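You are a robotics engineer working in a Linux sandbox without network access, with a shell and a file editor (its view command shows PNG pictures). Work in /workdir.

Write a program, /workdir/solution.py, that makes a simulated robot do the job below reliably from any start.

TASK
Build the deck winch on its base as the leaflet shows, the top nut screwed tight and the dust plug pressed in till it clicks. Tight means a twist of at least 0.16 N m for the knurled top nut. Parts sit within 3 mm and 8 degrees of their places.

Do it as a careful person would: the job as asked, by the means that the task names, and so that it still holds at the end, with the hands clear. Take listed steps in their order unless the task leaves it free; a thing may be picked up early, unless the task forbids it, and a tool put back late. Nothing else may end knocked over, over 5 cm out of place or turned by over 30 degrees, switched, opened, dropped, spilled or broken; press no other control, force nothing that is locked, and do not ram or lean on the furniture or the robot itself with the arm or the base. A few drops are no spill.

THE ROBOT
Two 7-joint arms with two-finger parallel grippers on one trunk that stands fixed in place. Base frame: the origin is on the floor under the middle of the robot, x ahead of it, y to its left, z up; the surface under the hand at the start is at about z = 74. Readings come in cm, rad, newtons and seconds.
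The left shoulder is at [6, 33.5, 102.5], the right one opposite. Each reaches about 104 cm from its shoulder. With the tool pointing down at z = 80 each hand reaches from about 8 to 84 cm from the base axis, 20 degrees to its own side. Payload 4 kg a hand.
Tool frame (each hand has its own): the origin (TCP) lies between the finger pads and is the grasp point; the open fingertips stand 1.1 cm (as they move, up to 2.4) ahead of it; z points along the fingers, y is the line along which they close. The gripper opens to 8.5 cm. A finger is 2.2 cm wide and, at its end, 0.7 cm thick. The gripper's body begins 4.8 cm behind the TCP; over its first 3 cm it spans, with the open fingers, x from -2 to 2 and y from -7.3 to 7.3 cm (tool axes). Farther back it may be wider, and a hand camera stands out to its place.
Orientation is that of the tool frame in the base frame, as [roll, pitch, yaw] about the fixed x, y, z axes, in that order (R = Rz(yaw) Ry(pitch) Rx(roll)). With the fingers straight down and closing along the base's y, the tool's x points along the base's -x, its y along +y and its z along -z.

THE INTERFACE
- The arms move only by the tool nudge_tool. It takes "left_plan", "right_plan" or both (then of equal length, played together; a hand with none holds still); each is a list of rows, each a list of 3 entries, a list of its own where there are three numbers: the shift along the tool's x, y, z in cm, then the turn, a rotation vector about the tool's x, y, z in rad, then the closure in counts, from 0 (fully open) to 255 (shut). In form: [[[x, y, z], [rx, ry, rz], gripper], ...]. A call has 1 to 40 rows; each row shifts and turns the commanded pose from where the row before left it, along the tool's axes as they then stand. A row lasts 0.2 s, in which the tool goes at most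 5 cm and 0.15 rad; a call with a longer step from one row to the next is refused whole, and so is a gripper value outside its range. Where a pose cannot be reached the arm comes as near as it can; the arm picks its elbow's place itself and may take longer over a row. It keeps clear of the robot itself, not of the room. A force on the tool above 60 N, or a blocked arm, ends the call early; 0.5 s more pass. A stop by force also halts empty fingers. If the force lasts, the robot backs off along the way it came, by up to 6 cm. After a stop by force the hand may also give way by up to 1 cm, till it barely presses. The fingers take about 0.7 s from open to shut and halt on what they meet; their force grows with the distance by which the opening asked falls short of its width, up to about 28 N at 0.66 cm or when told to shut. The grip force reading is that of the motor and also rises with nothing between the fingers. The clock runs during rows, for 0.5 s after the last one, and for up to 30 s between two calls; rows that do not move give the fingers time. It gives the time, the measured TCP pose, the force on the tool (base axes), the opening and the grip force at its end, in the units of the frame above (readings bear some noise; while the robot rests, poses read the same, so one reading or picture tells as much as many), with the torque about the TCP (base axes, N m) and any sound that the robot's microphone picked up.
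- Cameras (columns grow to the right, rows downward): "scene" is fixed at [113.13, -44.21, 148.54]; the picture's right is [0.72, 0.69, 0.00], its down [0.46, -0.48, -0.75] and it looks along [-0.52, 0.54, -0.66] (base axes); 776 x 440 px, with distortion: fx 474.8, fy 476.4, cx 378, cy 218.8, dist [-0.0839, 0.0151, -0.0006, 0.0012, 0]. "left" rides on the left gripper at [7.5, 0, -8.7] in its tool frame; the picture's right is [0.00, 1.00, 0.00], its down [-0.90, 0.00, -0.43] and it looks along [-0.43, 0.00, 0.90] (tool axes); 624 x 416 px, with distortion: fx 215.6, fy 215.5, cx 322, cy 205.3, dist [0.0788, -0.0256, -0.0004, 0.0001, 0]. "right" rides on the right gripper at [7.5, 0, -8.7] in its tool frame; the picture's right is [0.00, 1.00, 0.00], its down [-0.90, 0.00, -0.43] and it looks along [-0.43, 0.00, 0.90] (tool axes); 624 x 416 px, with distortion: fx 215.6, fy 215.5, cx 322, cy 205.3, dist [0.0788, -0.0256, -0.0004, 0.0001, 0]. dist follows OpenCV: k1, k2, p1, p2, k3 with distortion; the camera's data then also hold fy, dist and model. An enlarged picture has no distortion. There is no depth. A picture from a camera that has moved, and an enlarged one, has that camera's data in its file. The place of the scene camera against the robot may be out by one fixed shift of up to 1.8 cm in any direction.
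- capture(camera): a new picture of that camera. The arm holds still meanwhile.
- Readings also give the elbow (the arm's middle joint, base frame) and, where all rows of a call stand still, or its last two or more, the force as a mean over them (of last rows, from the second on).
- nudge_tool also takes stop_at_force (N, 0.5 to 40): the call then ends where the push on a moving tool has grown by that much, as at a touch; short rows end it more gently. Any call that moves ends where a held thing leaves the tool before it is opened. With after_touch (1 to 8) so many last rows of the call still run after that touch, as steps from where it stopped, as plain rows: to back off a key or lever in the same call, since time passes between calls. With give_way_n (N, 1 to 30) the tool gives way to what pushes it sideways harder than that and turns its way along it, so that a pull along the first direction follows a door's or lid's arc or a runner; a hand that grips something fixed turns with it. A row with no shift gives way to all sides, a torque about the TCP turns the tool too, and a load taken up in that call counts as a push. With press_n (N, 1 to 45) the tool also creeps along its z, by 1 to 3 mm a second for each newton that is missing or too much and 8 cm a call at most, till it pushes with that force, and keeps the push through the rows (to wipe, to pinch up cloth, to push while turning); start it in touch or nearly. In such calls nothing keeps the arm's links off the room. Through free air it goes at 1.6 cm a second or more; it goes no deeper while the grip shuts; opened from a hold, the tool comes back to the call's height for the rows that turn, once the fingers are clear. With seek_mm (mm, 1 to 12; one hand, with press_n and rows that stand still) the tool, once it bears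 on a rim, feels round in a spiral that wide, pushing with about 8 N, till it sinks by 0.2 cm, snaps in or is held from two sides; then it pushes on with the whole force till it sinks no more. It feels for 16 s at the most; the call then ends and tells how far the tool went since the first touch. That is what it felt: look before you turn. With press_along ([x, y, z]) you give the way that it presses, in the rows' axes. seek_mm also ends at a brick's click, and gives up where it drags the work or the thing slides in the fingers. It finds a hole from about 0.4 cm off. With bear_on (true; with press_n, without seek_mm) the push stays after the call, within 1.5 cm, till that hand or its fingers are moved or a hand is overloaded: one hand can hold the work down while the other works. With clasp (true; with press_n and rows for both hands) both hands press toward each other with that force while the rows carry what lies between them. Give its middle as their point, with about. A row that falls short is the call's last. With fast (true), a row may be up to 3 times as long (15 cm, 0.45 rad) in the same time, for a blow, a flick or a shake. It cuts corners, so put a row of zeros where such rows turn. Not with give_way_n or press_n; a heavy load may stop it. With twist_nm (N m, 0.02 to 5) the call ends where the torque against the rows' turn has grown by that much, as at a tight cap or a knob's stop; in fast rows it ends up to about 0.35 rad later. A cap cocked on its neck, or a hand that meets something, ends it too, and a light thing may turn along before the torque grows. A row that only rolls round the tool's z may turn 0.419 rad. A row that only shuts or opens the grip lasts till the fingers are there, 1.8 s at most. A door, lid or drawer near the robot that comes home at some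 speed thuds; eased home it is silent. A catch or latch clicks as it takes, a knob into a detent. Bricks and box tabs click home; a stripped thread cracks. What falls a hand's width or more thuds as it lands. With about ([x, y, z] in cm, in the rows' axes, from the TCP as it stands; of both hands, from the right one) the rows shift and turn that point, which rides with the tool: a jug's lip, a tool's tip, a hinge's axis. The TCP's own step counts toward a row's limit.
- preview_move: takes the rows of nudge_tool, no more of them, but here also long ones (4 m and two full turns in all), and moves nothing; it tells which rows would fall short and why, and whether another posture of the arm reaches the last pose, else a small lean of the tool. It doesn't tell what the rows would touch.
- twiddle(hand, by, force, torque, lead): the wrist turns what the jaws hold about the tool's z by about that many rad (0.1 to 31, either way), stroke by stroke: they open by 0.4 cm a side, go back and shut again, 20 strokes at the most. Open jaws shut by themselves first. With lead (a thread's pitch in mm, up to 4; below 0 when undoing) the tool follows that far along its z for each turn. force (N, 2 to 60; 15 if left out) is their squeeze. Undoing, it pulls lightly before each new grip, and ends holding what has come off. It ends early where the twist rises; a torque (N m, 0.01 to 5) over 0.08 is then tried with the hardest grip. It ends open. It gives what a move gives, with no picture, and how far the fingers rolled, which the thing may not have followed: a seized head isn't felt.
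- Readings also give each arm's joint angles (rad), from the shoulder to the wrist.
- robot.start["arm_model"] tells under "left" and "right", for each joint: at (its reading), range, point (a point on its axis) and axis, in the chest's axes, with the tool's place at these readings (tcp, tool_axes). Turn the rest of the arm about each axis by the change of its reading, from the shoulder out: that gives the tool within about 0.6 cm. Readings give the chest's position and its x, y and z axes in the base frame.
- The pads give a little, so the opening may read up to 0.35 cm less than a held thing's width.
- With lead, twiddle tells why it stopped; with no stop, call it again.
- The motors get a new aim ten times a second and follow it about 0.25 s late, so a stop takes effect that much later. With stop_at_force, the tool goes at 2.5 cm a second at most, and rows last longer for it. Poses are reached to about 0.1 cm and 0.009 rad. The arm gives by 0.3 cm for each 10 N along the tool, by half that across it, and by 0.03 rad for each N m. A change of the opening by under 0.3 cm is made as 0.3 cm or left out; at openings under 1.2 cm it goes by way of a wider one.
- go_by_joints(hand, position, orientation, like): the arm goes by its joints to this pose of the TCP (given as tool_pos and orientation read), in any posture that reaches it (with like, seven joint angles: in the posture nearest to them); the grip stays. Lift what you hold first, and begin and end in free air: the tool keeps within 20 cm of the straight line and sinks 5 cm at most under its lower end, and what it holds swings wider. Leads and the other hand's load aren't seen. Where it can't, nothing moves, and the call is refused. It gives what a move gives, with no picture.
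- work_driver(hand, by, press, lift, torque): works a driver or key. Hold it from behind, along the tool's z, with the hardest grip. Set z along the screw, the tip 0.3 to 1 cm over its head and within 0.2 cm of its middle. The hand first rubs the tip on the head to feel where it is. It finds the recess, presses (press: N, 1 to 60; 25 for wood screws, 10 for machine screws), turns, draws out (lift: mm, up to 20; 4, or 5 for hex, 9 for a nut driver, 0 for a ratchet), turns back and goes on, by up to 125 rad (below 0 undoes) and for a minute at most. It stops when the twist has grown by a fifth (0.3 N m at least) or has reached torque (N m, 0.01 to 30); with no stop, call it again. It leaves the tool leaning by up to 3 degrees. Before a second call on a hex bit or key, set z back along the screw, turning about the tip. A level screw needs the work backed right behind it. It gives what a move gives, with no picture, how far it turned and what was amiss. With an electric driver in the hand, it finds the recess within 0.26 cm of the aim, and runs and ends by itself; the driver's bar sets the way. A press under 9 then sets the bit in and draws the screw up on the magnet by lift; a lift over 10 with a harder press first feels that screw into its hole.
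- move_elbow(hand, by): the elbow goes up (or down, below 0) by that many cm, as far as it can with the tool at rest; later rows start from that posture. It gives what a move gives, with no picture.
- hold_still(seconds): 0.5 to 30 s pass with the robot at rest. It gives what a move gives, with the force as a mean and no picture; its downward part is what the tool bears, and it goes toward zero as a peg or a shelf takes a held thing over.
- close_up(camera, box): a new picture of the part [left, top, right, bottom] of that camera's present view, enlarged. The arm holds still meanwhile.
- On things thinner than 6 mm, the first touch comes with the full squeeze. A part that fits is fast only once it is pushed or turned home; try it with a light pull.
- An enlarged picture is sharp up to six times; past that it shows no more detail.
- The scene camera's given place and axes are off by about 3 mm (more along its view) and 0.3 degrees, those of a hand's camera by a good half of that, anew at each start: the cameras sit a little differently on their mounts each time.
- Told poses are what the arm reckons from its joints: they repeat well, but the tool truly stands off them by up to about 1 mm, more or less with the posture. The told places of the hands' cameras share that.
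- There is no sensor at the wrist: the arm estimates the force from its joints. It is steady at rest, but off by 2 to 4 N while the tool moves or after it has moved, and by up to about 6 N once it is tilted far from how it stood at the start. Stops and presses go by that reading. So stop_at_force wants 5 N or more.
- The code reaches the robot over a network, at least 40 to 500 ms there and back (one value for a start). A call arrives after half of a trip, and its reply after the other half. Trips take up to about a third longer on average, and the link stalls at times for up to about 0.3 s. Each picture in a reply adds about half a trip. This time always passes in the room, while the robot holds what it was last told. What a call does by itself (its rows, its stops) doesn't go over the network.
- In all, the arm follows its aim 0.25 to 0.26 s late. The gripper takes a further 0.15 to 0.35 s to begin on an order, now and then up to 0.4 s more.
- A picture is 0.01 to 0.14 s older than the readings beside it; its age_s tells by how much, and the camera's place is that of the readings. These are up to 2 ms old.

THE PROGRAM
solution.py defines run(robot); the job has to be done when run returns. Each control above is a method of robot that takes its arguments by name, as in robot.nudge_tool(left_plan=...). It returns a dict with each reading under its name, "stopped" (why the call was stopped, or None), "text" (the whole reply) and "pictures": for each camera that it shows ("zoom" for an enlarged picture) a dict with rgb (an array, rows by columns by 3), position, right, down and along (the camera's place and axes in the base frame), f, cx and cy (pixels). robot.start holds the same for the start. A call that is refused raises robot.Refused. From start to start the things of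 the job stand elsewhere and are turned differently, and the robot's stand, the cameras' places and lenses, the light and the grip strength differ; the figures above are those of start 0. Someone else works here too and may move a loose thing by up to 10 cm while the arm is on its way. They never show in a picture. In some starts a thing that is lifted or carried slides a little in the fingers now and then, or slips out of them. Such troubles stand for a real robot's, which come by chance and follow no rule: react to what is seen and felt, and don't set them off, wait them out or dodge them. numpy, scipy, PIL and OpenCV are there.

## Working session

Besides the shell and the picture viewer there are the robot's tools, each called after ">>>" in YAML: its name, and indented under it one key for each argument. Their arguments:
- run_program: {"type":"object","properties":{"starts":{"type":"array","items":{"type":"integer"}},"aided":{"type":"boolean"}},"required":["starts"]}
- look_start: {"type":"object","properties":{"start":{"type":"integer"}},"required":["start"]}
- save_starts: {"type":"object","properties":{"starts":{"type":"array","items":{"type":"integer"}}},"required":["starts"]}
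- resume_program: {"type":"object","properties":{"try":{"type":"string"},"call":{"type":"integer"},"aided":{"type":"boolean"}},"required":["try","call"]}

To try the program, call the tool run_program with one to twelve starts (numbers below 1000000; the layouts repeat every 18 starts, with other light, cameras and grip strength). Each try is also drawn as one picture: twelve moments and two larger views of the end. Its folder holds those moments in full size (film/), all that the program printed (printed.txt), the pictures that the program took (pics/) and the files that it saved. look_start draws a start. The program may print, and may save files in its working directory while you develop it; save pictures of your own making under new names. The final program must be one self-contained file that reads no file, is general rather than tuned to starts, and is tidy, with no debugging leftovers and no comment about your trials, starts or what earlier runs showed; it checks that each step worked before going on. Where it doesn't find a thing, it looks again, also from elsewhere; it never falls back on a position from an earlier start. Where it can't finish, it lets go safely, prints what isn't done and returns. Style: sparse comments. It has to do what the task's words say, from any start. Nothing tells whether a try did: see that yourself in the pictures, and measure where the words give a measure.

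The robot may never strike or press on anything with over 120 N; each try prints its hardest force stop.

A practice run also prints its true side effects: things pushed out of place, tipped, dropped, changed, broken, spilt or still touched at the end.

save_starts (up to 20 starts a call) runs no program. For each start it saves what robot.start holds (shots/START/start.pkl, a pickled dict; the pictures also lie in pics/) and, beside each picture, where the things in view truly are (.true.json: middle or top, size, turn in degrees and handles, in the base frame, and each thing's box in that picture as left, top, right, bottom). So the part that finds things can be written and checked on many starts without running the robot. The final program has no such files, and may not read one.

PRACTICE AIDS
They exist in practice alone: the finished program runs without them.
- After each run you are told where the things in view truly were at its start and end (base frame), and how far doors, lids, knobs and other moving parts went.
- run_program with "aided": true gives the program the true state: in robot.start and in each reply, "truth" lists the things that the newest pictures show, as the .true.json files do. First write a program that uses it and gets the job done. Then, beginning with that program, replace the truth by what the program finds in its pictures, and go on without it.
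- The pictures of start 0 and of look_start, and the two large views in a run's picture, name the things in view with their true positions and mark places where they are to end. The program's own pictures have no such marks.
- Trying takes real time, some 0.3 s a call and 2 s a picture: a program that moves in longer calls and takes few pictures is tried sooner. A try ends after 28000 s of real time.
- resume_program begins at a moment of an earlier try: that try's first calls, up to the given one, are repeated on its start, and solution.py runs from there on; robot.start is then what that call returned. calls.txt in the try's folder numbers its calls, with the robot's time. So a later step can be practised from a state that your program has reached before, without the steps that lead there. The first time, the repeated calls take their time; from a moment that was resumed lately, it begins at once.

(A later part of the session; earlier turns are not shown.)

>>> run_program:
  starts: [60,61,62,63,64,65,66,67]
  aided: true

```text
start 60: the program ran to its end; ended at 444 s after 208 calls; force stops 0; side effects: none; picture: runs/028_start60/film.png
truly, at the start (base frame, cm): gear pin middle [75.1, 6.0, 75.2], turned 47.0 degrees; winch gear middle [63.9, 30.6, 74.6], turned -83.0 degrees; roller bearing middle [43.4, 11.2, 74.9], turned -136.0 degrees; gear pin middle [72.2, 14.4, 75.2], turned -10.0 degrees; winch gear middle [45.6, -2.4, 74.6], turned -34.0 degrees; roller bearing middle [46.9, 19.2, 74.9], turned -33.0 degrees; thrust washer middle [64.0, 18.0, 75.0], turned -90.0 degrees; bearing spacer middle [66.2, 11.8, 74.6], turned 158.0 degrees; winch drum middle [62.1, -47.4, 77.5], turned -4.0 degrees; drive shaft middle [47.7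, -13.1, 77.2], turned -144.0 degrees; knurled top nut middle [54.2, -30.4, 74.7], turned 102.0 degrees; dust plug middle [70.6, -8.6, 74.9], turned -133.0 degrees; winch leaflet middle [90.6, -14.1, 87.3], turned -81.0 degrees
truly, at the end (base frame, cm): gear pin middle [62.0, -15.1, 77.0], turned 55.0 degrees; winch gear middle [63.9, 30.6, 74.6], turned -83.0 degrees; roller bearing middle [43.4, 11.2, 74.9], turned -136.0 degrees; gear pin middle [62.0, -9.0, 77.0], turned -30.0 degrees; winch gear middle [45.6, -2.4, 74.6], turned -34.0 degrees; roller bearing middle [46.9, 19.2, 74.9], turned -33.0 degrees; thrust washer middle [64.0, 18.0, 75.0], turned -90.0 degrees; bearing spacer middle [66.2, 11.8, 74.6], turned 158.0 degrees; winch drum middle [62.1, -47.4, 77.5], turned -4.0 degrees; drive shaft middle [47.7, -13.1, 77.2], turned -144.0 degrees; knurled top nut middle [54.2, -30.4, 74.7], turned 102.0 degrees; dust plug middle [70.6, -8.6, 74.9], turned -133.0 degrees
Trouble: induced drop.
Trouble: induced drop.
The winch is built.

start 61: the program ran to its end; ended at 558 s after 265 calls; force stops 0; side effects: none; picture: runs/028_start61/film.png
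truly, at the start (base frame, cm): gear pin middle [51.0, -11.9, 75.2], turned -36.0 degrees; winch gear middle [61.7, -0.4, 74.6], turned 11.0 degrees; roller bearing middle [44.1, 21.0, 74.9], turned 117.0 degrees; gear pin middle [67.5, -3.2, 75.2], turned 109.0 degrees; winch gear middle [76.2, -4.2, 74.6], turned 157.0 degrees; roller bearing middle [79.2, 19.1, 74.9], turned -158.0 degrees; thrust washer middle [63.9, 18.0, 75.0], turned -88.0 degrees; bearing spacer middle [46.0, -1.8, 74.6], turned 78.0 degrees; winch drum middle [56.5, -35.0, 77.5], turned -68.0 degrees; drive shaft middle [65.1, -20.5, 77.2], turned 25.0 degrees; knurled top nut middle [78.7, -20.3, 74.7], turned -138.0 degrees; dust plug middle [48.6, 13.1, 74.9], turned -58.0 degrees
truly, at the end (base frame, cm): gear pin middle [62.0, -15.1, 77.0], turned -70.0 degrees; winch gear middle [61.7, -0.4, 74.6], turned 11.0 degrees; roller bearing middle [44.1, 21.0, 74.9], turned 117.0 degrees; gear pin middle [62.0, -8.9, 77.0], turned -72.0 degrees; winch gear middle [76.2, -4.2, 74.6], turned 157.0 degrees; roller bearing middle [79.2, 19.1, 74.9], turned -158.0 degrees; thrust washer middle [63.9, 18.0, 75.0], turned -88.0 degrees; bearing spacer middle [46.0, -1.8, 74.6], turned 78.0 degrees; winch drum middle [56.5, -35.0, 77.5], turned -68.0 degrees; drive shaft middle [65.1, -20.5, 77.2], turned 25.0 degrees; knurled top nut middle [78.7, -20.3, 74.7], turned -138.0 degrees; dust plug middle [48.6, 13.1, 74.9], turned -58.0 degrees
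Trouble: induced drop.
Trouble: induced drop.
Trouble: the jaws did not get the gear pin.
The winch is built.

start 62: the program ran to its end; ended at 481 s after 228 calls; force stops 0; side effects: none; picture: runs/028_start62/film.png
truly, at the start (base frame, cm): gear pin middle [68.1, 4.9, 75.2], turned 123.0 degrees; winch gear middle [81.2, 10.4, 74.6], turned 93.0 degrees; roller bearing middle [45.6, 15.9, 74.9], turned -131.0 degrees; gear pin middle [54.5, -11.8, 75.2], turned -163.0 degrees; winch gear middle [57.8, -3.2, 74.6], turned -26.0 degrees; roller bearing middle [48.8, 2.3, 74.9], turned 48.0 degrees; thrust washer middle [64.0, 18.0, 75.0], turned -90.0 degrees; bearing spacer middle [73.6, 5.9, 74.6], turned -32.0 degrees; winch drum middle [57.1, -26.5, 77.5], turned 52.0 degrees; drive shaft middle [69.7, -14.9, 77.2], turned 105.0 degrees; knurled top nut middle [47.0, -7.4, 74.7], turned 108.0 degrees; dust plug middle [64.3, 8.2, 74.9], turned 110.0 degrees
truly, at the end (base frame, cm): 
Trouble: induced drop.
Trouble: induced drop.
The winch is built.

start 63: the program ran to its end; ended at 350 s after 164 calls; force stops 0; side effects: none; picture: runs/028_start63/film.png
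truly, at the start (base frame, cm): gear pin middle [62.9, 5.8, 75.2], turned 114.0 degrees; winch gear middle [62.9, 36.1, 74.6], turned -79.0 degrees; roller bearing middle [45.4, 25.8, 74.9], turned 144.0 degrees; gear pin middle [66.0, -13.2, 75.2], turned -29.0 degrees; winch gear middle [41.6, 9.2, 74.6], turned 143.0 degrees; roller bearing middle [72.9, 0.6, 74.9], turned 48.0 degrees; thrust washer middle [64.0, 28.0, 75.0], turned -90.0 degrees; bearing spacer middle [76.7, -10.0, 74.6], turned -38.0 degrees; winch drum middle [62.9, -27.2, 77.5], turned 176.0 degrees; drive shaft middle [63.8, -17.5, 77.2], turned -123.0 degrees; knurled top nut middle [50.1, -6.2, 74.7], turned -43.0 degrees; dust plug middle [66.1, 18.9, 74.9], turned -15.0 degrees
truly, at the end (base frame, cm): gear pin middle [62.0, 1.0, 77.0], turned 123.0 degrees; winch gear middle [62.9, 36.1, 74.6], turned -79.0 degrees; roller bearing middle [45.4, 25.8, 74.9], turned 144.0 degrees; gear pin middle [62.0, -5.1, 77.0], turned -60.0 degrees; winch gear middle [41.6, 9.2, 74.6], turned 143.0 degrees; roller bearing middle [72.9, 0.6, 74.9], turned 48.0 degrees; thrust washer middle [64.0, 28.0, 75.0], turned -90.0 degrees; bearing spacer middle [76.7, -10.0, 74.6], turned -38.0 degrees; winch drum middle [62.9, -27.2, 77.5], turned 176.0 degrees; drive shaft middle [63.8, -17.5, 77.2], turned -123.0 degrees; knurled top nut middle [50.1, -6.2, 74.7], turned -43.0 degrees; dust plug middle [66.1, 18.9, 74.9], turned -15.0 degrees
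Trouble: induced drop.
Trouble: induced drop.
The winch is built.

start 64: the program ran to its end; ended at 451 s after 201 calls; force stops 0; side effects: none; picture: runs/028_start64/film.png
truly, at the start (base frame, cm): gear pin middle [57.7, -29.2, 75.2], turned 125.0 degrees; winch gear middle [86.7, -29.7, 74.6], turned 135.0 degrees; roller bearing middle [80.0, -8.2, 74.9], turned 18.0 degrees; gear pin middle [60.0, 5.6, 75.2], turned -33.0 degrees; winch gear middle [74.0, -36.3, 74.6], turned 115.0 degrees; roller bearing middle [57.3, -14.1, 74.9], turned -63.0 degrees; thrust washer middle [66.0, -28.0, 75.0], turned 90.0 degrees; bearing spacer middle [45.6, -31.1, 74.6], turned -116.0 degrees; winch drum middle [62.7, 35.6, 77.5], turned -107.0 degrees; drive shaft middle [53.6, 6.9, 77.2], turned 23.0 degrees; knurled top nut middle [47.9, 24.9, 74.7], turned -16.0 degrees; dust plug middle [65.2, -21.7, 74.9], turned 135.0 degrees; winch leaflet middle [34.8, -1.6, 87.3], turned 84.0 degrees; glove box middle [29.0, -48.0, 77.0], turned 93.0 degrees
truly, at the end (base frame, cm): gear pin middle [68.0, 5.1, 77.0], turned 125.0 degrees; winch gear middle [86.7, -29.7, 74.6], turned 135.0 degrees; roller bearing middle [80.0, -8.2, 74.9], turned 18.0 degrees; gear pin middle [68.0, -1.1, 77.0], turned -100.0 degrees; winch gear middle [74.0, -36.3, 74.6], turned 115.0 degrees; roller bearing middle [57.3, -14.1, 74.9], turned -63.0 degrees; thrust washer middle [66.0, -28.0, 75.0], turned 90.0 degrees; bearing spacer middle [45.6, -31.1, 74.6], turned -116.0 degrees; winch drum middle [62.7, 35.6, 77.5], turned -107.0 degrees; drive shaft middle [53.6, 6.9, 77.2], turned 23.0 degrees; knurled top nut middle [47.9, 24.9, 74.7], turned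 -16.0 degrees; dust plug middle [65.2, -21.7, 74.9], turned 135.0 degrees; glove box middle [29.0, -48.0, 77.0], turned 93.0 degrees; screw box middle [29.0, 54.0, 76.9], turned 84.0 degrees; pu glue bottle middle [39.0, 83.0, 82.0], turned 100.0 degrees
Trouble: the gear pin left the fingers.
Trouble: induced drop.
The winch is built.

start 65: the program ran to its end; ended at 318 s after 157 calls; force stops 0; side effects: none; picture: runs/028_start65/film.png
truly, at the start (base frame, cm): gear pin middle [33.4, 1.9, 75.2], turned 60.0 degrees; winch gear middle [71.8, 17.2, 74.6], turned -16.0 degrees; roller bearing middle [62.8, 10.3, 74.9], turned -97.0 degrees; gear pin middle [48.2, 12.4, 75.2], turned -71.0 degrees; winch gear middle [56.8, -16.8, 74.6], turned 148.0 degrees; roller bearing middle [74.4, -23.3, 74.9], turned 149.0 degrees; thrust washer middle [59.0, 23.0, 75.0], turned -90.0 degrees; bearing spacer middle [71.9, -3.9, 74.6], turned 142.0 degrees; winch drum middle [63.5, -38.2, 77.5], turned -111.0 degrees; drive shaft middle [63.1, -21.9, 77.2], turned 40.0 degrees; knurled top nut middle [56.3, -25.8, 74.7], turned 134.0 degrees; dust plug middle [53.9, 1.5, 74.9], turned -32.0 degrees
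truly, at the end (base frame, cm): gear pin middle [57.0, -4.0, 77.0], turned 49.0 degrees; winch gear middle [71.8, 17.2, 74.6], turned -16.0 degrees; roller bearing middle [62.8, 10.3, 74.9], turned -97.0 degrees; gear pin middle [57.0, -10.1, 77.0], turned -80.0 degrees; winch gear middle [56.8, -16.8, 74.6], turned 148.0 degrees; roller bearing middle [74.4, -23.3, 74.9], turned 149.0 degrees; thrust washer middle [59.0, 23.0, 75.0], turned -90.0 degrees; bearing spacer middle [71.9, -3.9, 74.6], turned 142.0 degrees; winch drum middle [63.5, -38.2, 77.5], turned -111.0 degrees; drive shaft middle [63.1, -21.9, 77.2], turned 40.0 degrees; knurled top nut middle [56.3, -25.8, 74.7], turned 134.0 degrees; dust plug middle [53.9, 1.5, 74.9], turned -32.0 degrees
Trouble: induced drop.
Trouble: induced drop.
The winch is built.

start 66: the program ran to its end; ended at 451 s after 206 calls; force stops 0; side effects: none; picture: runs/028_start66/film.png
truly, at the start (base frame, cm): gear pin middle [33.2, 10.8, 75.2], turned -1.0 degrees; winch gear middle [64.5, 1.5, 74.6], turned -107.0 degrees; roller bearing middle [70.6, -5.3, 74.9], turned 31.0 degrees; gear pin middle [45.8, -8.5, 75.2], turned -67.0 degrees; winch gear middle [60.4, 8.1, 74.6], turned 129.0 degrees; roller bearing middle [68.2, -14.3, 74.9], turned 164.0 degrees; thrust washer middle [59.0, 23.0, 75.0], turned -90.0 degrees; bearing spacer middle [38.8, -11.7, 74.6], turned 2.0 degrees; winch drum middle [54.7, -37.2, 77.5], turned -156.0 degrees; drive shaft middle [70.4, -23.4, 77.2], turned -24.0 degrees; knurled top nut middle [69.2, -42.6, 74.7], turned 19.0 degrees; dust plug middle [53.3, 15.9, 75.0], turned 17.0 degrees
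truly, at the end (base frame, cm): gear pin middle [57.0, -10.1, 77.0], turned -11.0 degrees; winch gear middle [64.5, 1.5, 74.6], turned -107.0 degrees; roller bearing middle [70.6, -5.3, 74.9], turned 31.0 degrees; gear pin middle [57.0, -4.0, 77.0], turned -110.0 degrees; winch gear middle [60.4, 8.1, 74.6], turned 129.0 degrees; roller bearing middle [68.2, -14.3, 74.9], turned 164.0 degrees; thrust washer middle [59.0, 23.0, 75.0], turned -90.0 degrees; bearing spacer middle [38.8, -11.7, 74.6], turned 2.0 degrees; winch drum middle [54.7, -37.2, 77.5], turned -156.0 degrees; drive shaft middle [70.4, -23.4, 77.2], turned -24.0 degrees; knurled top nut middle [69.2, -42.6, 74.7], turned 19.0 degrees; dust plug middle [53.3, 15.9, 75.0], turned 17.0 degrees
Trouble: induced drop.
Trouble: induced drop.
The winch is built.

start 67: the program ran to its end; ended at 1286 s after 472 calls; force stops 0; side effects: none; picture: runs/028_start67/film.png
truly, at the start (base frame, cm): gear pin middle [41.1, 7.9, 75.2], turned -150.0 degrees; winch gear middle [68.4, 10.7, 74.6], turned 44.0 degrees; roller bearing middle [79.3, 2.7, 74.9], turned -120.0 degrees; gear pin middle [48.2, 11.1, 75.2], turned -133.0 degrees; winch gear middle [78.5, 36.6, 74.6], turned 77.0 degrees; roller bearing middle [53.2, 7.1, 74.9], turned -119.0 degrees; thrust washer middle [64.0, 28.0, 75.0], turned -90.0 degrees; bearing spacer middle [39.6, 21.3, 74.6], turned 39.0 degrees; winch drum middle [47.7, -8.6, 77.5], turned -116.0 degrees; drive shaft middle [78.6, -26.7, 77.2], turned -60.0 degrees; knurled top nut middle [63.1, -13.8, 74.7], turned 173.0 degrees; dust plug middle [37.5, 6.9, 74.9], turned 4.0 degrees
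truly, at the end (base frame, cm): gear pin middle [62.0, 1.0, 77.0], turned -74.0 degrees; winch gear middle [68.4, 10.7, 74.6], turned 44.0 degrees; roller bearing middle [79.3, 2.7, 74.9], turned -120.0 degrees; gear pin middle [62.0, -5.1, 77.0], turned 19.0 degrees; winch gear middle [78.5, 36.6, 74.6], turned 77.0 degrees; roller bearing middle [53.2, 7.1, 74.9], turned -119.0 degrees; thrust washer middle [64.0, 28.0, 75.0], turned -90.0 degrees; bearing spacer middle [39.6, 21.3, 74.6], turned 39.0 degrees; winch drum middle [47.2, -3.5, 77.5], turned -118.0 degrees; drive shaft middle [78.6, -26.7, 77.2], turned -60.0 degrees; knurled top nut middle [63.1, -13.8, 74.7], turned 173.0 degrees; dust plug middle [37.5, 6.9, 74.9], turned 4.0 degrees
Trouble: induced drop.
Trouble: the fingers met something above the gear pin.
Trouble: induced drop.
The winch is built.
```

```bash
cd /workdir; for s in 60 61 62 63; do echo "== $s"; grep -v "calibrate\|survey\|elbow\| base \|gauge" runs/028_start$s/notes.txt | sed 's/  */ /g' | cut -c1-175 | awk '/DROP|TROUBLE/{p=1} p'; done
```

```text
== 60
[45] DROP gear pin from [1.75 8.72 3.1 ] tip -13.12
[46] TROUBLE induced drop [62. -5.24 81.81]
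[75] take gear pin right [63.52 -3.69 75.27] cost 3.35 grip [-0.75 0. 3.73] -12.00 pick [-90. -12.] put [61.99 -8.21 79.55] [-90. -12.] direct
[77] look [0.05 0.02 0. ] 0.31 0.69
[79] down [0.03 0.01 0.05 0.01 0. ] False [0.1, 3.0, 1.3] deeper 0
[80] shut 0.80 [0.03 0.01 0.06 0.01 0. ] [0.0, 3.0, 1.5]
[86] hold [-0. 0.01 0.02] 0.20 0.53 0.53
[90] sink [0. 0.01 0.02] False [-2.8, 2.3, 7.5] 0.80
[93] check [-0. 0.08 0.16] 0.69 0.37
[93] take gear pin right [75.1 5.79 75.27] cost 4.74 grip [-1.14 0. 3.63] -36.00 pick [-285. -36.] put [ 61.98 -16.3 79.45] [-270. -36.] direct
[96] look [-0.04 0.1 0. ] 0.31 0.68
[98] down [-0.05 0.02 0.08 0. -0. ] False [0.0, 0.6, 0.3] deeper 0
[99] shut 0.80 [-0.04 0.02 0.11 0. -0. ] [0.1, 0.6, 0.5]
[103] DROP gear pin from [ 6.18 -0.89 4.27] tip -9.52
[104] TROUBLE induced drop [ 63.63 -18.49 81.71]
[141] identify gear pin at [ 62. -12. 77.] -> 0.02 [ 69.11 -11.03 74.42] 90 true [((72.0, -17.0, 74.4), 90), ((62.0, -9.0, 77.0), 0)]
[150] identify gear pin at [34. 51. 75.] -> 0.09 [33.97 51.36 75.27] 0 true [((72.0, -17.0, 74.4), 90), ((62.0, -9.0, 77.0), 0)]
[158] identify gear pin at [61. 18. 75.] -> 0.05 [61.33 18.4 74.42] 90 true [((72.0, -17.0, 74.4), 90), ((62.0, -9.0, 77.0), 0)]
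[167] identify gear pin at [ 74. -29. 75.] -> 0.07 [ 82.63 -27.66 75.66] 50 true [((72.0, -17.0, 74.4), 90), ((62.0, -9.0, 77.0), 0)]
[174] identify gear pin at [ 68. -18. 76.] -> 0.22 [ 72.05 -16.97 74.42] 90 true [((72.0, -17.0, 74.4), 90), ((62.0, -9.0, 77.0), 0)]
[174] take gear pin right [ 72.05 -16.97 74.42] cost 4.76 grip [2.25 0. 1.8 ] 90.00 pick [-214.27 0. ] put [49.8 -7.75 76.66] [-270. -0.] 
[176] look [-0.07 -0.11 0. ] 0.22 0.45
[178] down [ 0.04 0.02 -0.24 0. 0.01] False [0.0, 0.8, 2.9] deeper 0.30
[179] shut 0.80 [ 0.04 0.02 -0.23 0. -0. ] [-0.7, 0.8, 1.5]
[184] hold [0.03 0.01 0.04] -0.41 0.49 0.49
[186] set down [-0.12 -0.02 0.06] [0.5, 0.5, 3.7]
[188] take gear pin right [49.68 -7.22 74.42] cost 15.15 grip [-1.82 0. 3.42] -36.00 pick [-270. 54.] put [ 61.98 -16.98 79.24] [-270. -36.] direct
[191] look [0.02 0.11 0. ] 1.26 0.48
[193] down [-0.04 -0.05 0.07 -0. 0.01] False [-0.6, 1.7, 8.5] deeper 0.19
[194] shut 0.80 [-0.07 0.01 0.08 0. 0.01] [-2.7, 1.8, 8.2]
[200] hold [-0.05 -0.04 -0.01] -0.02 0.41 0.41
[202] sink [ 0.01 -0.02 0.01] False [-1.0, -0.7, 7.2] 0.80
[205] check [ 0.05 -0.21 0.07] 0.75 0.24
[208] clock [444.2]
== 61
[43] DROP gear pin from [-1.6 5.34 3.78] tip -0.98
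[44] TROUBLE induced drop [62.05 -5.5 81.54]
[80] identify gear pin at [61. -2. 75.] -> 0.18 [60.59 -1.94 74.51] 90 true [((60.4, -2.0, 74.4), 90), ((67.5, -3.2, 75.2), 0)]
[80] take gear pin right [67.55 -3.15 75.36] cost 3.45 grip [-0.4 0. 3.73] -12.00 pick [-270. -12.] put [62.07 -8.6 79.64] [-90. -12.] direct
[82] look [ 0.03 -0.12 0. ] 0.26 0.68
[84] down [-0.01 0.08 0.02 -0. 0. ] False [1.4, 0.4, 1.3] deeper 0
[85] shut 0.81 [ 0.01 0.08 -0.05 0.01 0. ] [2.1, 0.3, 0.5]
[91] hold [-0.05 -0.01 0.03] 0.39 0.49 0.49
[93] sink [0.03 0.04 0.05] False [1.2, 1.1, 8.0] 0.81
[96] check [0.02 0.22 0.13] 0.74 0.38
[96] take gear pin right [60.59 -1.94 74.51] cost -2.96 grip [-0.12 0. 2.47] 0.00 pick [-128.57 0. ] put PINCH 2.60 [-0. -0. 0.] 
[99] look [-0.01 0. 0. ] 0.42 0.35
[101] down [ 0.03 0.01 -0.08 -0. 0. ] False [2.0, 0.7, 1.3] deeper 0.17
[102] shut 2.55 [ 0.04 0.02 -0.06 -0. 0. ] [2.1, 0.6, 1.6]
[107] hold [ 0.17 -0.05 -0. ] -0.00 0.07 0.07
[109] set down [ 0. 0.01 -0.05] [1.4, 0.7, 2.6]
[120] identify gear pin at [ 49. -10. 75.] -> 0.16 [48.66 -9.69 74.51] 90 true [((48.4, -9.8, 74.4), 90), ((62.0, -8.9, 77.0), 0)]
[120] take gear pin right [48.66 -9.69 74.51] cost 10.88 grip [2.04 0. 2.46] 48.00 pick [-244.87 -42. ] put [47.58 -8.03 76.57] [-240. 48.] 
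[122] look [-0.04 -0.27 0. ] 0.19 0.48
[125] down [ 0.09 -0.02 0.03 0. -0.01] False [1.4, -0.7, 4.3] deeper 0.19
[126] shut 0.81 [ 0.04 -0.04 0.04 0. -0. ] [0.5, -0.3, 4.3]
[131] hold [-0.02 -0.01 0. ] 0.21 0.72 0.72
[133] set down [-0.03 -0.03 0.1 ] [1.1, 1.4, 3.5]
[135] take gear pin right [48.57 -9.83 75.36] cost 2.00 grip [-0.4 0. 3.73] -12.00 pick [-270. -12.] put [ 62.08 -15.61 79.64] [-270. -12.] direct
[138] look [ 0.01 -0.18 0. ] 1.27 0.63
[140] down [0.05 0.02 0.04 0. 0. ] False [1.1, 0.6, 1.2] deeper 0
[141] shut 0.81 [0.05 0.02 0.05 0. 0. ] [1.2, 0.6, 0.9]
[145] DROP gear pin from [-11.87 0.55 2.19] tip 6.82
[146] TROUBLE induced drop [ 55.33 -14.53 81.73]
[182] identify gear pin at [ 51. -10. 75.] -> 0.20 [ 51.14 -10.14 74.51] 90 true [((50.9, -10.1, 74.4), 90), ((62.0, -8.9, 77.0), 0)]
[182] take gear pin right [ 51.14 -10.14 74.51] cost 11.25 grip [2.04 0. 2.46] 48.00 pick [-101.44 -42. ] put [ 48.6 -11.84 76.57] [-90. 48.] 
[184] look [-0.18 0.17 0. ] 0.25 0.57
[186] down [0.07 0.01 0.06 0. 0. ] False [1.3, -0.6, 5.9] deeper 0.19
[187] shut 0.00 [-0.02 0.17 0.02 0. 0. ] [1.6, 0.7, 5.9]
[188] TROUBLE the jaws did not get the gear pin None
[223] identify gear pin at [ 62. -12. 77.] -> 0.08 [ 66.09 -19.34 76.96] 6 true [((52.4, -4.0, 74.4), 90), ((62.0, -8.9, 77.0), 0)]
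[231] identify gear pin at [52. -4. 75.] -> 0.18 [52.75 -4.02 74.51] 90 true [((52.4, -4.0, 74.4), 90), ((62.0, -8.9, 77.0), 0)]
[231] take gear pin right [52.75 -4.02 74.51] cost 11.01 grip [-1.82 0. 2.82] -36.00 pick [-101.55 54. ] put [49.07 -8.04 76.93] [-105. -36.] 
[233] look [-0.14 -0.02 0. ] 1.49 0.37
[235] down [ 0.08 -0.07 -0.03 -0. 0. ] False [2.2, 0.3, 2.7] deeper 0.19
[236] shut 0.81 [-0.12 -0.06 -0.03 0. 0. ] [0.9, -0.4, 2.6]
[241] hold [ 0.15 -0.03 0. ] 0.14 0.46 0.46
[243] set down [-0.07 -0.01 -0.07] [1.4, -0.4, 7.0]
[245] take gear pin right [48.53 -9.81 75.36] cost 2.35 grip [-0.4 0. 3.73] -12.00 pick [-270. -12.] put [ 62.08 -15.61 79.64] [-270. -12.] direct
[248] look [ 0.07 -0.03 0. ] 1.79 0.62
[250] down [ 0.01 0.03 0.03 -0. 0. ] False [0.3, 0.4, 1.3] deeper 0
[251] shut 0.81 [0.02 0.03 0.05 0.01 0. ] [1.4, 1.0, 0.8]
[257] hold [-0.06 -0.01 0.02] 0.29 0.41 0.41
[259] sink [ 0.01 -0.03 0.07] False [-1.1, -0.7, 7.8] 0.81
[262] check [-0.02 -0.11 0.15] 0.77 0.29
[265] clock [558.2]
== 62
[43] DROP gear pin from [ 3. 10.54 2.2 ] tip -6.12
[44] TROUBLE induced drop [62.51 -4. 81.79]
[80] identify gear pin at [63. -1. 75.] -> 0.16 [63.23 -0.95 74.52] 90 true [((63.2, -1.1, 74.4), 90), ((54.5, -11.8, 75.2), 0)]
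[80] take gear pin right [ 54.08 -11.99 75.37] cost 5.02 grip [-0.4 0. 4.15] -12.00 pick [-15. -12.] put [61.94 -8.63 80.07] [-90. -12.] direct
[82] look [0.36 0.18 0. ] 2.69 0.68
[85] down [ 0.02 -0.07 0.04 -0. -0. ] False [0.9, -1.1, -0.1] deeper 0
[86] shut 0.81 [ 0.02 -0.07 0.05 0.01 -0. ] [1.2, -1.1, -0.3]
[92] hold [-0.04 -0.02 0.02] 0.08 0.40 0.40
[96] sink [0. 0.05 0.03] True [-0.9, -0.5, 1.6] 0.81
[99] check [0.11 0.12 0.03] 0.70 0.37
[99] take gear pin right [63.23 -0.95 74.52] cost 18.45 grip [-1.82 0. 3.42] -36.00 pick [-216.16 54. ] put [ 62.87 -16.81 79.35] [-240. -36.] direct
[102] look [ 0.07 -0.33 0. ] 0.35 0.44
[105] down [-0.04 0.1 -0.07 0. 0. ] False [-0.1, -0.3, 1.7] deeper 0.19
[106] shut 0.81 [-0.09 0.03 -0.07 -0. 0. ] [-1.0, -0.5, 2.2]
[110] DROP gear pin from [4.35 7.19 3.73] tip -3.10
[111] TROUBLE induced drop [67.08 -7.45 81.33]
[148] identify gear pin at [ 69. -12. 75.] -> 0.08 [ 75.35 -14.77 74.95] 90 true [((64.1, -0.1, 74.4), 90), ((62.0, -8.9, 77.0), 0)]
[156] identify gear pin at [ 62. -12. 77.] -> 0.05 [ 62.11 -15.09 77. ] 2 true [((64.1, -0.1, 74.4), 90), ((62.0, -8.9, 77.0), 0)]
[165] identify gear pin at [62. 16. 75.] -> 0.07 [56.86 16.33 74.52] 90 true [((64.1, -0.1, 74.4), 90), ((62.0, -8.9, 77.0), 0)]
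[172] identify gear pin at [34. 51. 75.] -> 0.08 [33.98 51.37 75.37] 0 true [((64.1, -0.1, 74.4), 90), ((62.0, -8.9, 77.0), 0)]
[181] identify gear pin at [68. -6. 76.] -> 0.11 [64.23 -0.44 74.52] 90 true [((64.1, -0.1, 74.4), 90), ((62.0, -8.9, 77.0), 0)]
[189] identify gear pin at [58. -3. 75.] -> 0.16 [64.23 -0.34 74.52] 90 true [((64.1, -0.1, 74.4), 90), ((62.0, -8.9, 77.0), 0)]
[189] take gear pin left [64.23 -0.34 74.52] cost 13.43 grip [2.18 0. 2.35] 60.00 pick [236.18 -30. ] put [39.51 -2.09 76.48] [240. 60.] 
[193] look [0.06 0.38 0. ] 0.05 0.25
[196] down [ 0.05 -0.06 -0.05 0. 0.01] False [-2.3, -0.4, 5.1] deeper 0.21
[197] shut 0.81 [ 0.1 -0.07 -0.05 0. 0.01] [-2.6, -0.2, 5.1]
[202] hold [-0.03 -0. -0.01] 0.59 0.54 0.54
[204] set down [0.01 0.08 0.08] [0.6, -2.1, 2.8]
[206] take gear pin right [40.61 -0.12 75.37] cost 2.77 grip [-0.4 0. 3.73] -12.00 pick [-270. -12.] put [ 61.96 -15.64 79.65] [-270. -12.] direct
[211] look [ 0.01 -0.21 0. ] 0.32 0.64
[213] down [ 0.01 0.01 0.05 -0. 0. ] False [-0.1, -0.7, 1.5] deeper 0
[214] shut 0.81 [0.02 0.02 0.07 0. 0. ] [0.1, -0.6, 1.5]
[220] hold [ 0.05 -0.01 0. ] 0.13 0.40 0.40
[222] sink [ 0.01 -0.03 0.06] False [-1.7, -1.2, 7.3] 0.81
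[225] check [ 0. -0.14 0.05] 0.74 0.35
[228] clock [481.4]
== 63
[42] DROP gear pin from [0. 5.83 3.91] tip -5.38
[43] TROUBLE induced drop [62.01 4.92 81.66]
[79] identify gear pin at [62. -2. 77.] -> 0.18 [62.07 3.93 76.79] 0 true [((62.1, 3.9, 76.7), 0), ((66.0, -13.2, 75.2), 0)]
[79] take gear pin left [62.07 3.93 76.79] cost 2.31 grip [-0.75 0. 3.73] -12.00 pick [270. -12.] put [61.99 1.78 79.57] [270. -12.] direct
[82] look [-0.02 0.02 0. ] 0.43 0.72
[84] down [ 0.01 -0.07 0.14 0. -0. ] False [-0.7, 0.9, 0.8] deeper 0
[85] shut 0.80 [ 0.01 -0.07 0.14 -0.01 0. ] [-1.0, 1.1, 1.1]
[91] hold [-0.01 -0. 0.01] 0.26 0.41 0.41
[93] sink [0.03 0.02 0.06] False [-2.8, 2.4, 5.9] 0.80
[96] check [0.03 0.06 0.06] 0.71 0.35
[96] take gear pin right [ 66.04 -13.08 75.29] cost 3.65 grip [-0.4 0. 3.73] -12.00 pick [-105. -12.] put [61.97 -5.57 79.57] [-270. -12.] direct
[101] look [ 0.04 -0.09 0. ] 0.11 0.69
[103] down [ 0.01 0.05 0.01 -0. -0. ] False [-2.4, 0.5, 1.1] deeper 0
[104] shut 0.80 [ 0.02 0.05 0.03 -0. -0. ] [-2.5, 0.5, 1.2]
[108] DROP gear pin from [ 3.14 -9.68 2.12] tip 7.65
[109] TROUBLE induced drop [ 64.5 -11.08 80.01]
[138] take gear pin right [ 65.06 -11.49 75.29] cost 2.77 grip [-0.4 0. 3.73] -12.00 pick [-270. -12.] put [61.97 -5.57 79.57] [-270. -12.] direct
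[140] look [-0.02 -0.13 0. ] 2.29 0.67
[142] down [-0. -0.01 -0.01 0. 0. ] False [-1.2, 1.8, 2.1] deeper 0
[143] shut 0.80 [0.01 0. 0.01 0. 0. ] [-1.1, 1.8, 2.2]
[149] hold [-0.06 0.01 0.02] 0.36 0.60 0.60
[151] sink [-0.01 -0.04 0.79] True [-3.2, 0.7, 0.3] 0.80
[154] hold [-0.01 -0. 0. ] 0.18 0.62 0.62
[158] sink [-0.04 -0.04 0.04] False [-1.8, 0.5, 5.7] 0.80
[161] check [ 0.02 -0.01 0.1 ] 0.76 0.33
[164] clock [349.6]
```

```bash
cd /workdir && for s in 64 65 66 67; do echo "== $s"; grep -v "calibrate\|survey\|elbow\| base \|gauge\| hold\| check" runs/028_start$s/notes.txt | sed 's/  */ /g; s/gear pin/pin/' | cut -c1-150 | awk '/DROP|TROUBLE/{p=1} p'; done
```

```text
== 64
[43] TROUBLE the pin left the fingers [59.96 12.02 80.29]
[79] identify pin at [60. 12. 75.] -> 0.20 [59.43 12.05 74.5 ] 90 true [((57.7, -29.2, 75.2), 0), ((59.5, 12.2, 74.4), 90)]
[79] take pin left [ 57.77 -29.24 75.35] cost 5.44 grip [-1.43 0. 3.63] -36.00 pick [270. -36.] put [68.07 6.45 79.53] [270. -36.] direct
[81] look [-0.02 0.01 0. ] 0.10 0.72
[83] down [ 0.09 0.03 -0.05 0. 0. ] False [2.1, 0.5, -0.2] deeper 0
[84] shut 0.79 [ 0.09 0.02 -0.04 0. 0. ] [2.1, 0.5, -0.3]
[92] sink [ 0. -0.01 -0. ] False [0.7, 1.3, 4.8] 0.79
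[95] take pin right [59.43 12.05 74.5 ] cost 19.95 grip [-1.82 0. 3.42] -36.00 pick [-86.37 54. ] put [68.08 -3. 79.32] [-270. -36.] direct
[100] look [0.08 0.04 0. ] 4.39 0.47
[102] down [ 0.04 -0.05 -0.03 -0. 0. ] False [1.6, -0.7, 4.7] deeper 0.19
[103] shut 0.79 [-0. 0.02 -0.02 -0. -0. ] [1.4, -1.6, 4.2]
[107] DROP pin from [-8.62 -4.54 2.83] tip -5.41
[108] TROUBLE induced drop [66.14 -5.75 81.44]
[144] identify pin at [68. 2. 77.] -> 0.01 [63.84 7.21 76.62] 78 true [((68.0, 5.1, 77.0), 0), ((57.0, -3.1, 74.4), 90)]
[151] identify pin at [32. 58. 75.] -> 0.04 [31.93 52.17 75.35] 0 true [((68.0, 5.1, 77.0), 0), ((57.0, -3.1, 74.4), 90)]
[158] identify pin at [62. -4. 76.] -> 0.18 [57.06 -3.04 74.5 ] 90 true [((68.0, 5.1, 77.0), 0), ((57.0, -3.1, 74.4), 90)]
[158] take pin left [57.06 -3.04 74.5 ] cost 13.50 grip [2.18 0. 2.35] 60.00 pick [ 12.35 -30. ] put [ 56.6 -20.42 76.45] [90. 60.] 
[160] look [-0.13 -0.09 0. ] 0.23 0.36
[162] down [ 0.04 -0.05 0.01 0.01 -0. ] False [-1.6, -0.3, 3.1] deeper 0.21
[163] shut 0.79 [ 0.05 -0.04 0.01 0.01 -0. ] [-0.8, 0.4, 4.7]
[170] set down [ 0.05 -0.01 0.01] [2.7, -0.8, 4.2]
[172] take pin right [ 56.65 -22.61 75.35] cost 3.03 grip [-0.75 0. 3.73] -12.00 pick [-270. -12.] put [68.08 -1.93 79.63] [-270. -12.] direct
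[177] look [ 0.05 -0.12 0. ] 0.48 0.70
[179] down [ 0.04 0.01 0.05 0. -0. ] False [0.1, -0.9, 1.1] deeper 0
[180] shut 0.79 [ 0.04 0.02 0.06 -0.01 -0. ] [0.0, -0.8, 0.6]
[190] sink [-0.01 0.01 0.74] True [0.8, -1.6, 0.2] 0.79
[195] sink [ 0.03 -0.05 0.07] False [-0.6, -2.6, 5.9] 0.79
[201] clock [451.2]
== 65
[43] DROP pin from [-15.74 8.01 1.95] tip -0.22
[44] TROUBLE induced drop [47.24 0.65 80.38]
[73] take pin right [42.17 0.75 75.3 ] cost 2.37 grip [-0.4 0. 3.73] -12.00 pick [-90. -12.] put [56.99 -3.53 79.58] [-90. -12.] direct
[75] look [0.08 0.15 0. ] 0.16 0.63
[77] down [ 0.05 -0.04 0.03 0. 0. ] False [-0.3, -0.3, 1.0] deeper 0
[78] shut 0.80 [ 0.06 -0.03 0.05 0. 0. ] [-0.4, -0.2, 1.0]
[86] sink [0.01 0.01 0.04] False [-1.9, -1.8, 6.0] 0.80
[89] take pin right [48.13 12.25 75.3 ] cost 3.95 grip [-0.4 0. 3.93] -12.00 pick [-270. -12.] put [ 56.99 -10.54 79.78] [-270. -12.] direct
[92] look [0.11 0.14 0. ] 0.23 0.67
[94] down [ 0.01 0.02 0.06 -0.01 -0. ] False [0.3, -0.3, 0.1] deeper 0
[95] shut 0.80 [ 0.01 0.02 0.06 -0.01 -0. ] [0.3, -0.4, 0.2]
[99] DROP pin from [-9.39 5.35 2.43] tip -10.27
[100] TROUBLE induced drop [47.31 -8.63 80.31]
[129] take pin right [47.47 -2.76 75.3 ] cost 3.07 grip [-0.4 0. 3.73] -12.00 pick [-270. -12.] put [ 56.99 -10.54 79.58] [-270. -12.] direct
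[131] look [0.1 0.08 0. ] 0.10 0.65
[133] down [-0.03 0.08 0.05 -0. 0.01] False [0.5, -0.7, -0.9] deeper 0
[134] shut 0.80 [-0.03 0.08 0.05 -0. 0.01] [0.4, -0.7, -0.9]
[144] sink [ 0.03 -0.04 0.74] True [-0.4, -0.9, -0.3] 0.80
[151] sink [-0.01 0. 0.03] False [-1.9, -1.6, 6.4] 0.80
[157] clock [318.2]
== 66
[44] DROP pin from [-6.34 2.59 4. ] tip 8.92
[45] TROUBLE induced drop [55.27 -1.25 81.58]
[81] identify pin at [57. -7. 77.] -> 0.25 [51.08 -4.47 76.8 ] 0 true [((51.1, -4.5, 76.7), 0)]
[81] take pin right [51.08 -4.47 76.8 ] cost 2.90 grip [-0.75 0. 3.73] -12.00 pick [-45. -12.] put [56.97 -3.18 79.58] [-90. -12.] direct
[84] look [ 0.01 -0.01 0. ] 1.67 0.64
[86] down [0.06 0.03 0.11 0. 0.01] False [2.5, 0.9, 1.4] deeper 0
[87] shut 0.81 [0.05 0.02 0.03 0. 0.01] [2.7, 0.3, 0.9]
[95] sink [0.03 0.06 0.07] False [0.5, 2.3, 5.4] 0.81
[98] take pin right [33.09 10.77 75.3 ] cost 3.21 grip [-0.4 0. 3.73] -12.00 pick [-225. -12.] put [ 56.98 -10.54 79.58] [-270. -12.] direct
[101] look [ 0.18 -0.05 0. ] 0.03 0.76
[103] down [ 0. -0.01 0.04 -0. 0. ] False [0.9, 1.2, 0.2] deeper 0
[104] shut 0.81 [ 0. -0.01 0.05 -0. 0. ] [0.7, 1.4, 0.4]
[108] DROP pin from [-13.36 0.44 2.73] tip -14.00
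[109] TROUBLE induced drop [ 49.66 -10.76 81.92]
[144] identify pin at [57. -7. 77.] -> 0.05 [ 57.21 -10.1 76.85] 2 true [((44.6, -7.6, 74.4), 90), ((57.0, -4.0, 77.0), 0)]
[152] identify pin at [65. 1. 75.] -> 0.04 [64.59 1.42 75.3 ] 0 true [((44.6, -7.6, 74.4), 90), ((57.0, -4.0, 77.0), 0)]
[160] identify pin at [ 65. -20. 75.] -> 0.04 [ 67.03 -20.26 75.32] 4 true [((44.6, -7.6, 74.4), 90), ((57.0, -4.0, 77.0), 0)]
[168] identify pin at [ 69. -24. 75.] -> 0.03 [ 66.85 -23.61 75.3 ] 0 true [((44.6, -7.6, 74.4), 90), ((57.0, -4.0, 77.0), 0)]
[177] identify pin at [29. 55. 75.] -> 0.08 [29.02 56.45 75.3 ] 0 true [((44.6, -7.6, 74.4), 90), ((57.0, -4.0, 77.0), 0)]
[186] identify pin at [ 51. -13. 76.] -> 0.20 [44.76 -7.45 74.45] 90 true [((44.6, -7.6, 74.4), 90), ((57.0, -4.0, 77.0), 0)]
[186] take pin right [44.76 -7.45 74.45] cost 14.53 grip [-1.82 0. 3.42] -36.00 pick [-224.44 54. ] put [ 58.26 -11.42 79.28] [-225. -36.] direct
[188] look [-0.12 -0.16 0. ] 0.96 0.48
[190] down [-0.02 -0. 0.02 0. 0. ] False [-1.0, 3.0, 7.3] deeper 0.19
[191] shut 0.81 [-0.08 -0.11 0.04 0. 0. ] [-2.6, 1.3, 8.6]
[200] sink [ 0.06 -0.03 0.09] True [1.3, -0.4, 0.6] 0.81
[206] clock [451.1]
== 67
[43] DROP pin from [-10.34 10.45 3.46] tip -15.58
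[44] TROUBLE induced drop [56.78 7.23 81.13]
[80] identify pin at [55. 9. 75.] -> 0.10 [55.25 8.51 74.45] 90 true [((41.1, 7.9, 75.2), 0), ((55.1, 8.4, 74.4), 90)]
[86] identify pin at [62. -2. 77.] -> 0.00 [64.73 -9.32 75.55] 72 true [((41.1, 7.9, 75.2), 0), ((55.1, 8.4, 74.4), 90)]
[95] identify pin at [ 74. -19. 75.] -> 0.03 [ 72.97 -19.12 77.25] 92 true [((41.1, 7.9, 75.2), 0), ((55.1, 8.4, 74.4), 90)]
[103] identify pin at [ 84. -28. 75.] -> 0.13 [ 85.07 -20.74 75.45] 62 true [((41.1, 7.9, 75.2), 0), ((55.1, 8.4, 74.4), 90)]
[114] identify pin at [68. 4. 76.] -> 0.05 [62.2 1.3 76.94] 3 true [((41.1, 7.9, 75.2), 0), ((55.1, 8.4, 74.4), 90)]
[121] identify pin at [56. 20. 75.] -> 0.05 [56.12 12.23 74.45] 90 true [((41.1, 7.9, 75.2), 0), ((55.1, 8.4, 74.4), 90)]
[127] identify pin at [56. -8. 76.] -> 0.04 [51.18 -1.78 75.34] 16 true [((41.1, 7.9, 75.2), 0), ((55.1, 8.4, 74.4), 90)]
[137] identify pin at [68. -8. 76.] -> 0.03 [ 72.47 -15.09 75.33] 18 true [((41.1, 7.9, 75.2), 0), ((55.1, 8.4, 74.4), 90)]
[146] identify pin at [64. 28. 75.] -> 0.04 [56.07 27.27 74.45] 90 true [((41.1, 7.9, 75.2), 0), ((55.1, 8.4, 74.4), 90)]
[154] identify pin at [62. 16. 75.] -> 0.06 [56.02 12.3 74.45] 90 true [((41.1, 7.9, 75.2), 0), ((55.1, 8.4, 74.4), 90)]
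[161] identify pin at [52. 16. 75.] -> 0.09 [55.31 8.54 74.45] 90 true [((41.1, 7.9, 75.2), 0), ((55.1, 8.4, 74.4), 90)]
[169] identify pin at [47. 7. 75.] -> 0.03 [45.43 0.43 75.33] 18 true [((41.1, 7.9, 75.2), 0), ((55.1, 8.4, 74.4), 90)]
[177] identify pin at [52. -1. 75.] -> 0.03 [50.82 -1.69 75.2 ] 40 true [((41.1, 7.9, 75.2), 0), ((55.1, 8.4, 74.4), 90)]
[177] take pin left [41.1 7.91 75.3 ] cost 2.35 grip [-0.4 0. 3.73] -12.00 pick [195. -12.] put [61.99 1.52 79.58] [270. -12.] direct
[179] look [ 0.09 -0. 0. ] 0.14 0.66
[181] down [ 0.02 0.01 -0.02 0. 0. ] False [0.7, -2.4, 0.1] deeper 0
[182] shut 0.81 [ 0.02 0.01 -0.01 0. 0. ] [0.5, -2.4, 0.2]
[190] sink [0.01 0.05 0.1 ] False [-1.0, -0.5, 2.8] 0.81
[193] take pin right [ 85.07 -20.74 75.45] cost -5.23 grip [1.33 0. 2.15] 30.00 pick [-181.98 30. ] put PINCH 2.50 [-0. 0. 0.] 
[198] look [ 0.43 -0.02 0. ] 0.24 0.15
[205] identify pin at [ 85. -21. 75.] -> 0.11 [ 85. -22.06 75.46] 81 true [((62.0, 1.0, 77.0), 0), ((55.1, 8.4, 74.4), 90)]
[205] take pin right [ 85. -22.06 75.46] cost -7.58 grip [1.32 0. 1.95] 30.00 pick [-175. 30.] put PINCH 2.60 [-0. -0. 0.] 
[208] look [ 0.6 -0.32 0. ] 1.26 0.17
[216] identify pin at [ 85. -22. 75.] -> 0.10 [ 85.21 -18.5 75.32] 77 true [((62.0, 1.0, 77.0), 0), ((55.1, 8.4, 74.4), 90)]
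[216] take pin right [ 85.21 -18.5 75.32] cost -6.81 grip [1.57 0. 1.98] 30.00 pick [-185.77 30. ] put PINCH 2.60 [-0. 0. 0.] 
[219] look [ 0.58 -0.08 0. ] 1.86 0.19
[227] identify pin at [ 85. -18. 75.] -> 0.10 [ 85.24 -19.11 74.45] 90 true [((62.0, 1.0, 77.0), 0), ((55.1, 8.4, 74.4), 90)]
[227] take pin right [ 85.24 -19.11 74.45] cost -1.62 grip [1.7 0. 2.4] 45.00 pick [-183.24 45. ] put PINCH 2.50 [ 0.6 -0.03 -0. ] 
[230] look [0.07 0.66 0. ] 0.54 0.19
[238] identify pin at [ 85. -19. 74.] -> 0.10 [ 85.04 -21.95 74.45] 90 true [((62.0, 1.0, 77.0), 0), ((55.1, 8.4, 74.4), 90)]
[238] take pin right [ 85.04 -21.95 74.45] cost 0.18 grip [ 1.2 -0. 2.51] 30.00 pick [-181.62 30. ] put PINCH 2.50 [-0. 0. 0.] 
[241] look [0.53 0.06 0. ] 2.29 0.20
[244] down [-0.11 0.03 1.01 0.01 -0. ] True [-0.2, -1.1, 1.0] deeper 0.17
[244] TROUBLE the fingers met something above the pin None
[281] identify pin at [55. 9. 75.] -> 0.12 [55.3 8.51 74.45] 90 true [((62.0, 1.0, 77.0), 0), ((55.1, 8.4, 74.4), 90)]
[289] identify pin at [62. -2. 77.] -> 0.00 [61.68 -7.76 75.95] 90 true [((62.0, 1.0, 77.0), 0), ((55.1, 8.4, 74.4), 90)]
[296] identify pin at [34. 60. 75.] -> 0.08 [33.98 61.41 75.32] 5 true [((62.0, 1.0, 77.0), 0), ((55.1, 8.4, 74.4), 90)]
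[305] identify pin at [ 70. -19. 75.] -> 0.03 [ 72.94 -19.01 76.99] 89 true [((62.0, 1.0, 77.0), 0), ((55.1, 8.4, 74.4), 90)]
[315] identify pin at [62. 26. 75.] -> 0.05 [54.79 27.13 74.45] 90 true [((62.0, 1.0, 77.0), 0), ((55.1, 8.4, 74.4), 90)]
[321] identify pin at [68. 4. 76.] -> 0.00 [68.43 9.22 74.45] 90 true [((62.0, 1.0, 77.0), 0), ((55.1, 8.4, 74.4), 90)]
[329] identify pin at [56. 20. 75.] -> 0.06 [54.85 12.22 74.45] 90 true [((62.0, 1.0, 77.0), 0), ((55.1, 8.4, 74.4), 90)]
[336] identify pin at [56. -8. 76.] -> 0.04 [61.72 -5. 77.38] 1 true [((62.0, 1.0, 77.0), 0), ((55.1, 8.4, 74.4), 90)]
[345] identify pin at [68. -8. 76.] -> 0.03 [ 72.51 -15.07 75.34] 16 true [((62.0, 1.0, 77.0), 0), ((55.1, 8.4, 74.4), 90)]
[354] identify pin at [62. 16. 75.] -> 0.05 [54.02 13.19 74.52] 93 true [((62.0, 1.0, 77.0), 0), ((55.1, 8.4, 74.4), 90)]
[362] identify pin at [52. 16. 75.] -> 0.07 [55.23 8.7 75.25] 34 true [((62.0, 1.0, 77.0), 0), ((55.1, 8.4, 74.4), 90)]
[370] identify pin at [47. 7. 75.] -> 0.01 [38.27 6.39 76.25] 90 true [((62.0, 1.0, 77.0), 0), ((55.1, 8.4, 74.4), 90)]
[377] identify pin at [52. -1. 75.] -> 0.01 [47.31 -1.79 75.5 ] 6 true [((62.0, 1.0, 77.0), 0), ((55.1, 8.4, 74.4), 90)]
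[377] take pin left [55.3 8.51 74.45] cost -4.08 grip [-0.23 -0. 2.57] 15.00 pick [200.98 15. ] put PINCH 2.50 [-0. -0. 0.] 
[379] look [0. 0.01 0. ] 1.68 0.35
[381] down [ 0.08 -0.03 -0.08 -0. 0. ] False [-1.0, -0.6, 0.1] deeper 0.17
[382] shut 2.52 [ 0.07 -0.03 -0.03 -0. 0. ] [0.4, -1.2, -1.5]
[389] set down [-0.06 -0.01 0. ] [2.0, -1.6, -1.0]
[401] identify pin at [36. -9. 75.] -> 0.15 [35.97 -8.89 74.45] 90 true [((62.0, 1.0, 77.0), 0), ((35.7, -9.0, 74.4), 90)]
[401] take pin right [35.97 -8.89 74.45] cost 15.31 grip [-1.82 0. 3.42] -36.00 pick [-256.91 54. ] put [62.45 -6.84 79.27] [-255. -36.] direct
[405] look [-0.33 -0.03 0. ] 0.59 0.38
[407] down [-0.06 -0.03 0.01 0. 0. ] False [-3.9, -4.7, 7.1] deeper 0.19
[408] shut 0.81 [-0.11 -0.01 0.02 -0. -0. ] [-4.2, -4.7, 7.0]
[412] DROP pin from [-15.36 -12.7 2.38] tip -10.11
[413] TROUBLE induced drop [ 51.64 -13.99 80.35]
[413] BACK OFF right [ 51.64 -13.99 80.35 -4.45 -0.21] (array([ 42. , -47. , 106. , -1.05, 0. ]),)
[452] identify pin at [ 47. -15. 75.] -> 0.19 [ 47.57 -15.23 74.45] 90 true [((62.0, 1.0, 77.0), 0), ((47.4, -15.3, 74.4), 90)]
[452] take pin right [ 47.57 -15.23 74.45] cost 15.86 grip [-1.82 0. 3.42] -36.00 pick [-62.68 54. ] put [62.89 -6.66 79.27] [-240. -36.] direct
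[455] look [-0.11 -0.06 0. ] 1.33 0.41
[457] down [ 0.02 -0.02 0.03 0.01 0. ] False [0.2, 0.6, 5.1] deeper 0.19
[458] shut 0.81 [ 0.05 -0.01 0.04 0. -0. ] [1.0, 1.4, 4.6]
[466] sink [0.02 0.03 0. ] False [-1.5, -0.6, 5.0] 0.81
[472] clock [1286.0]
```

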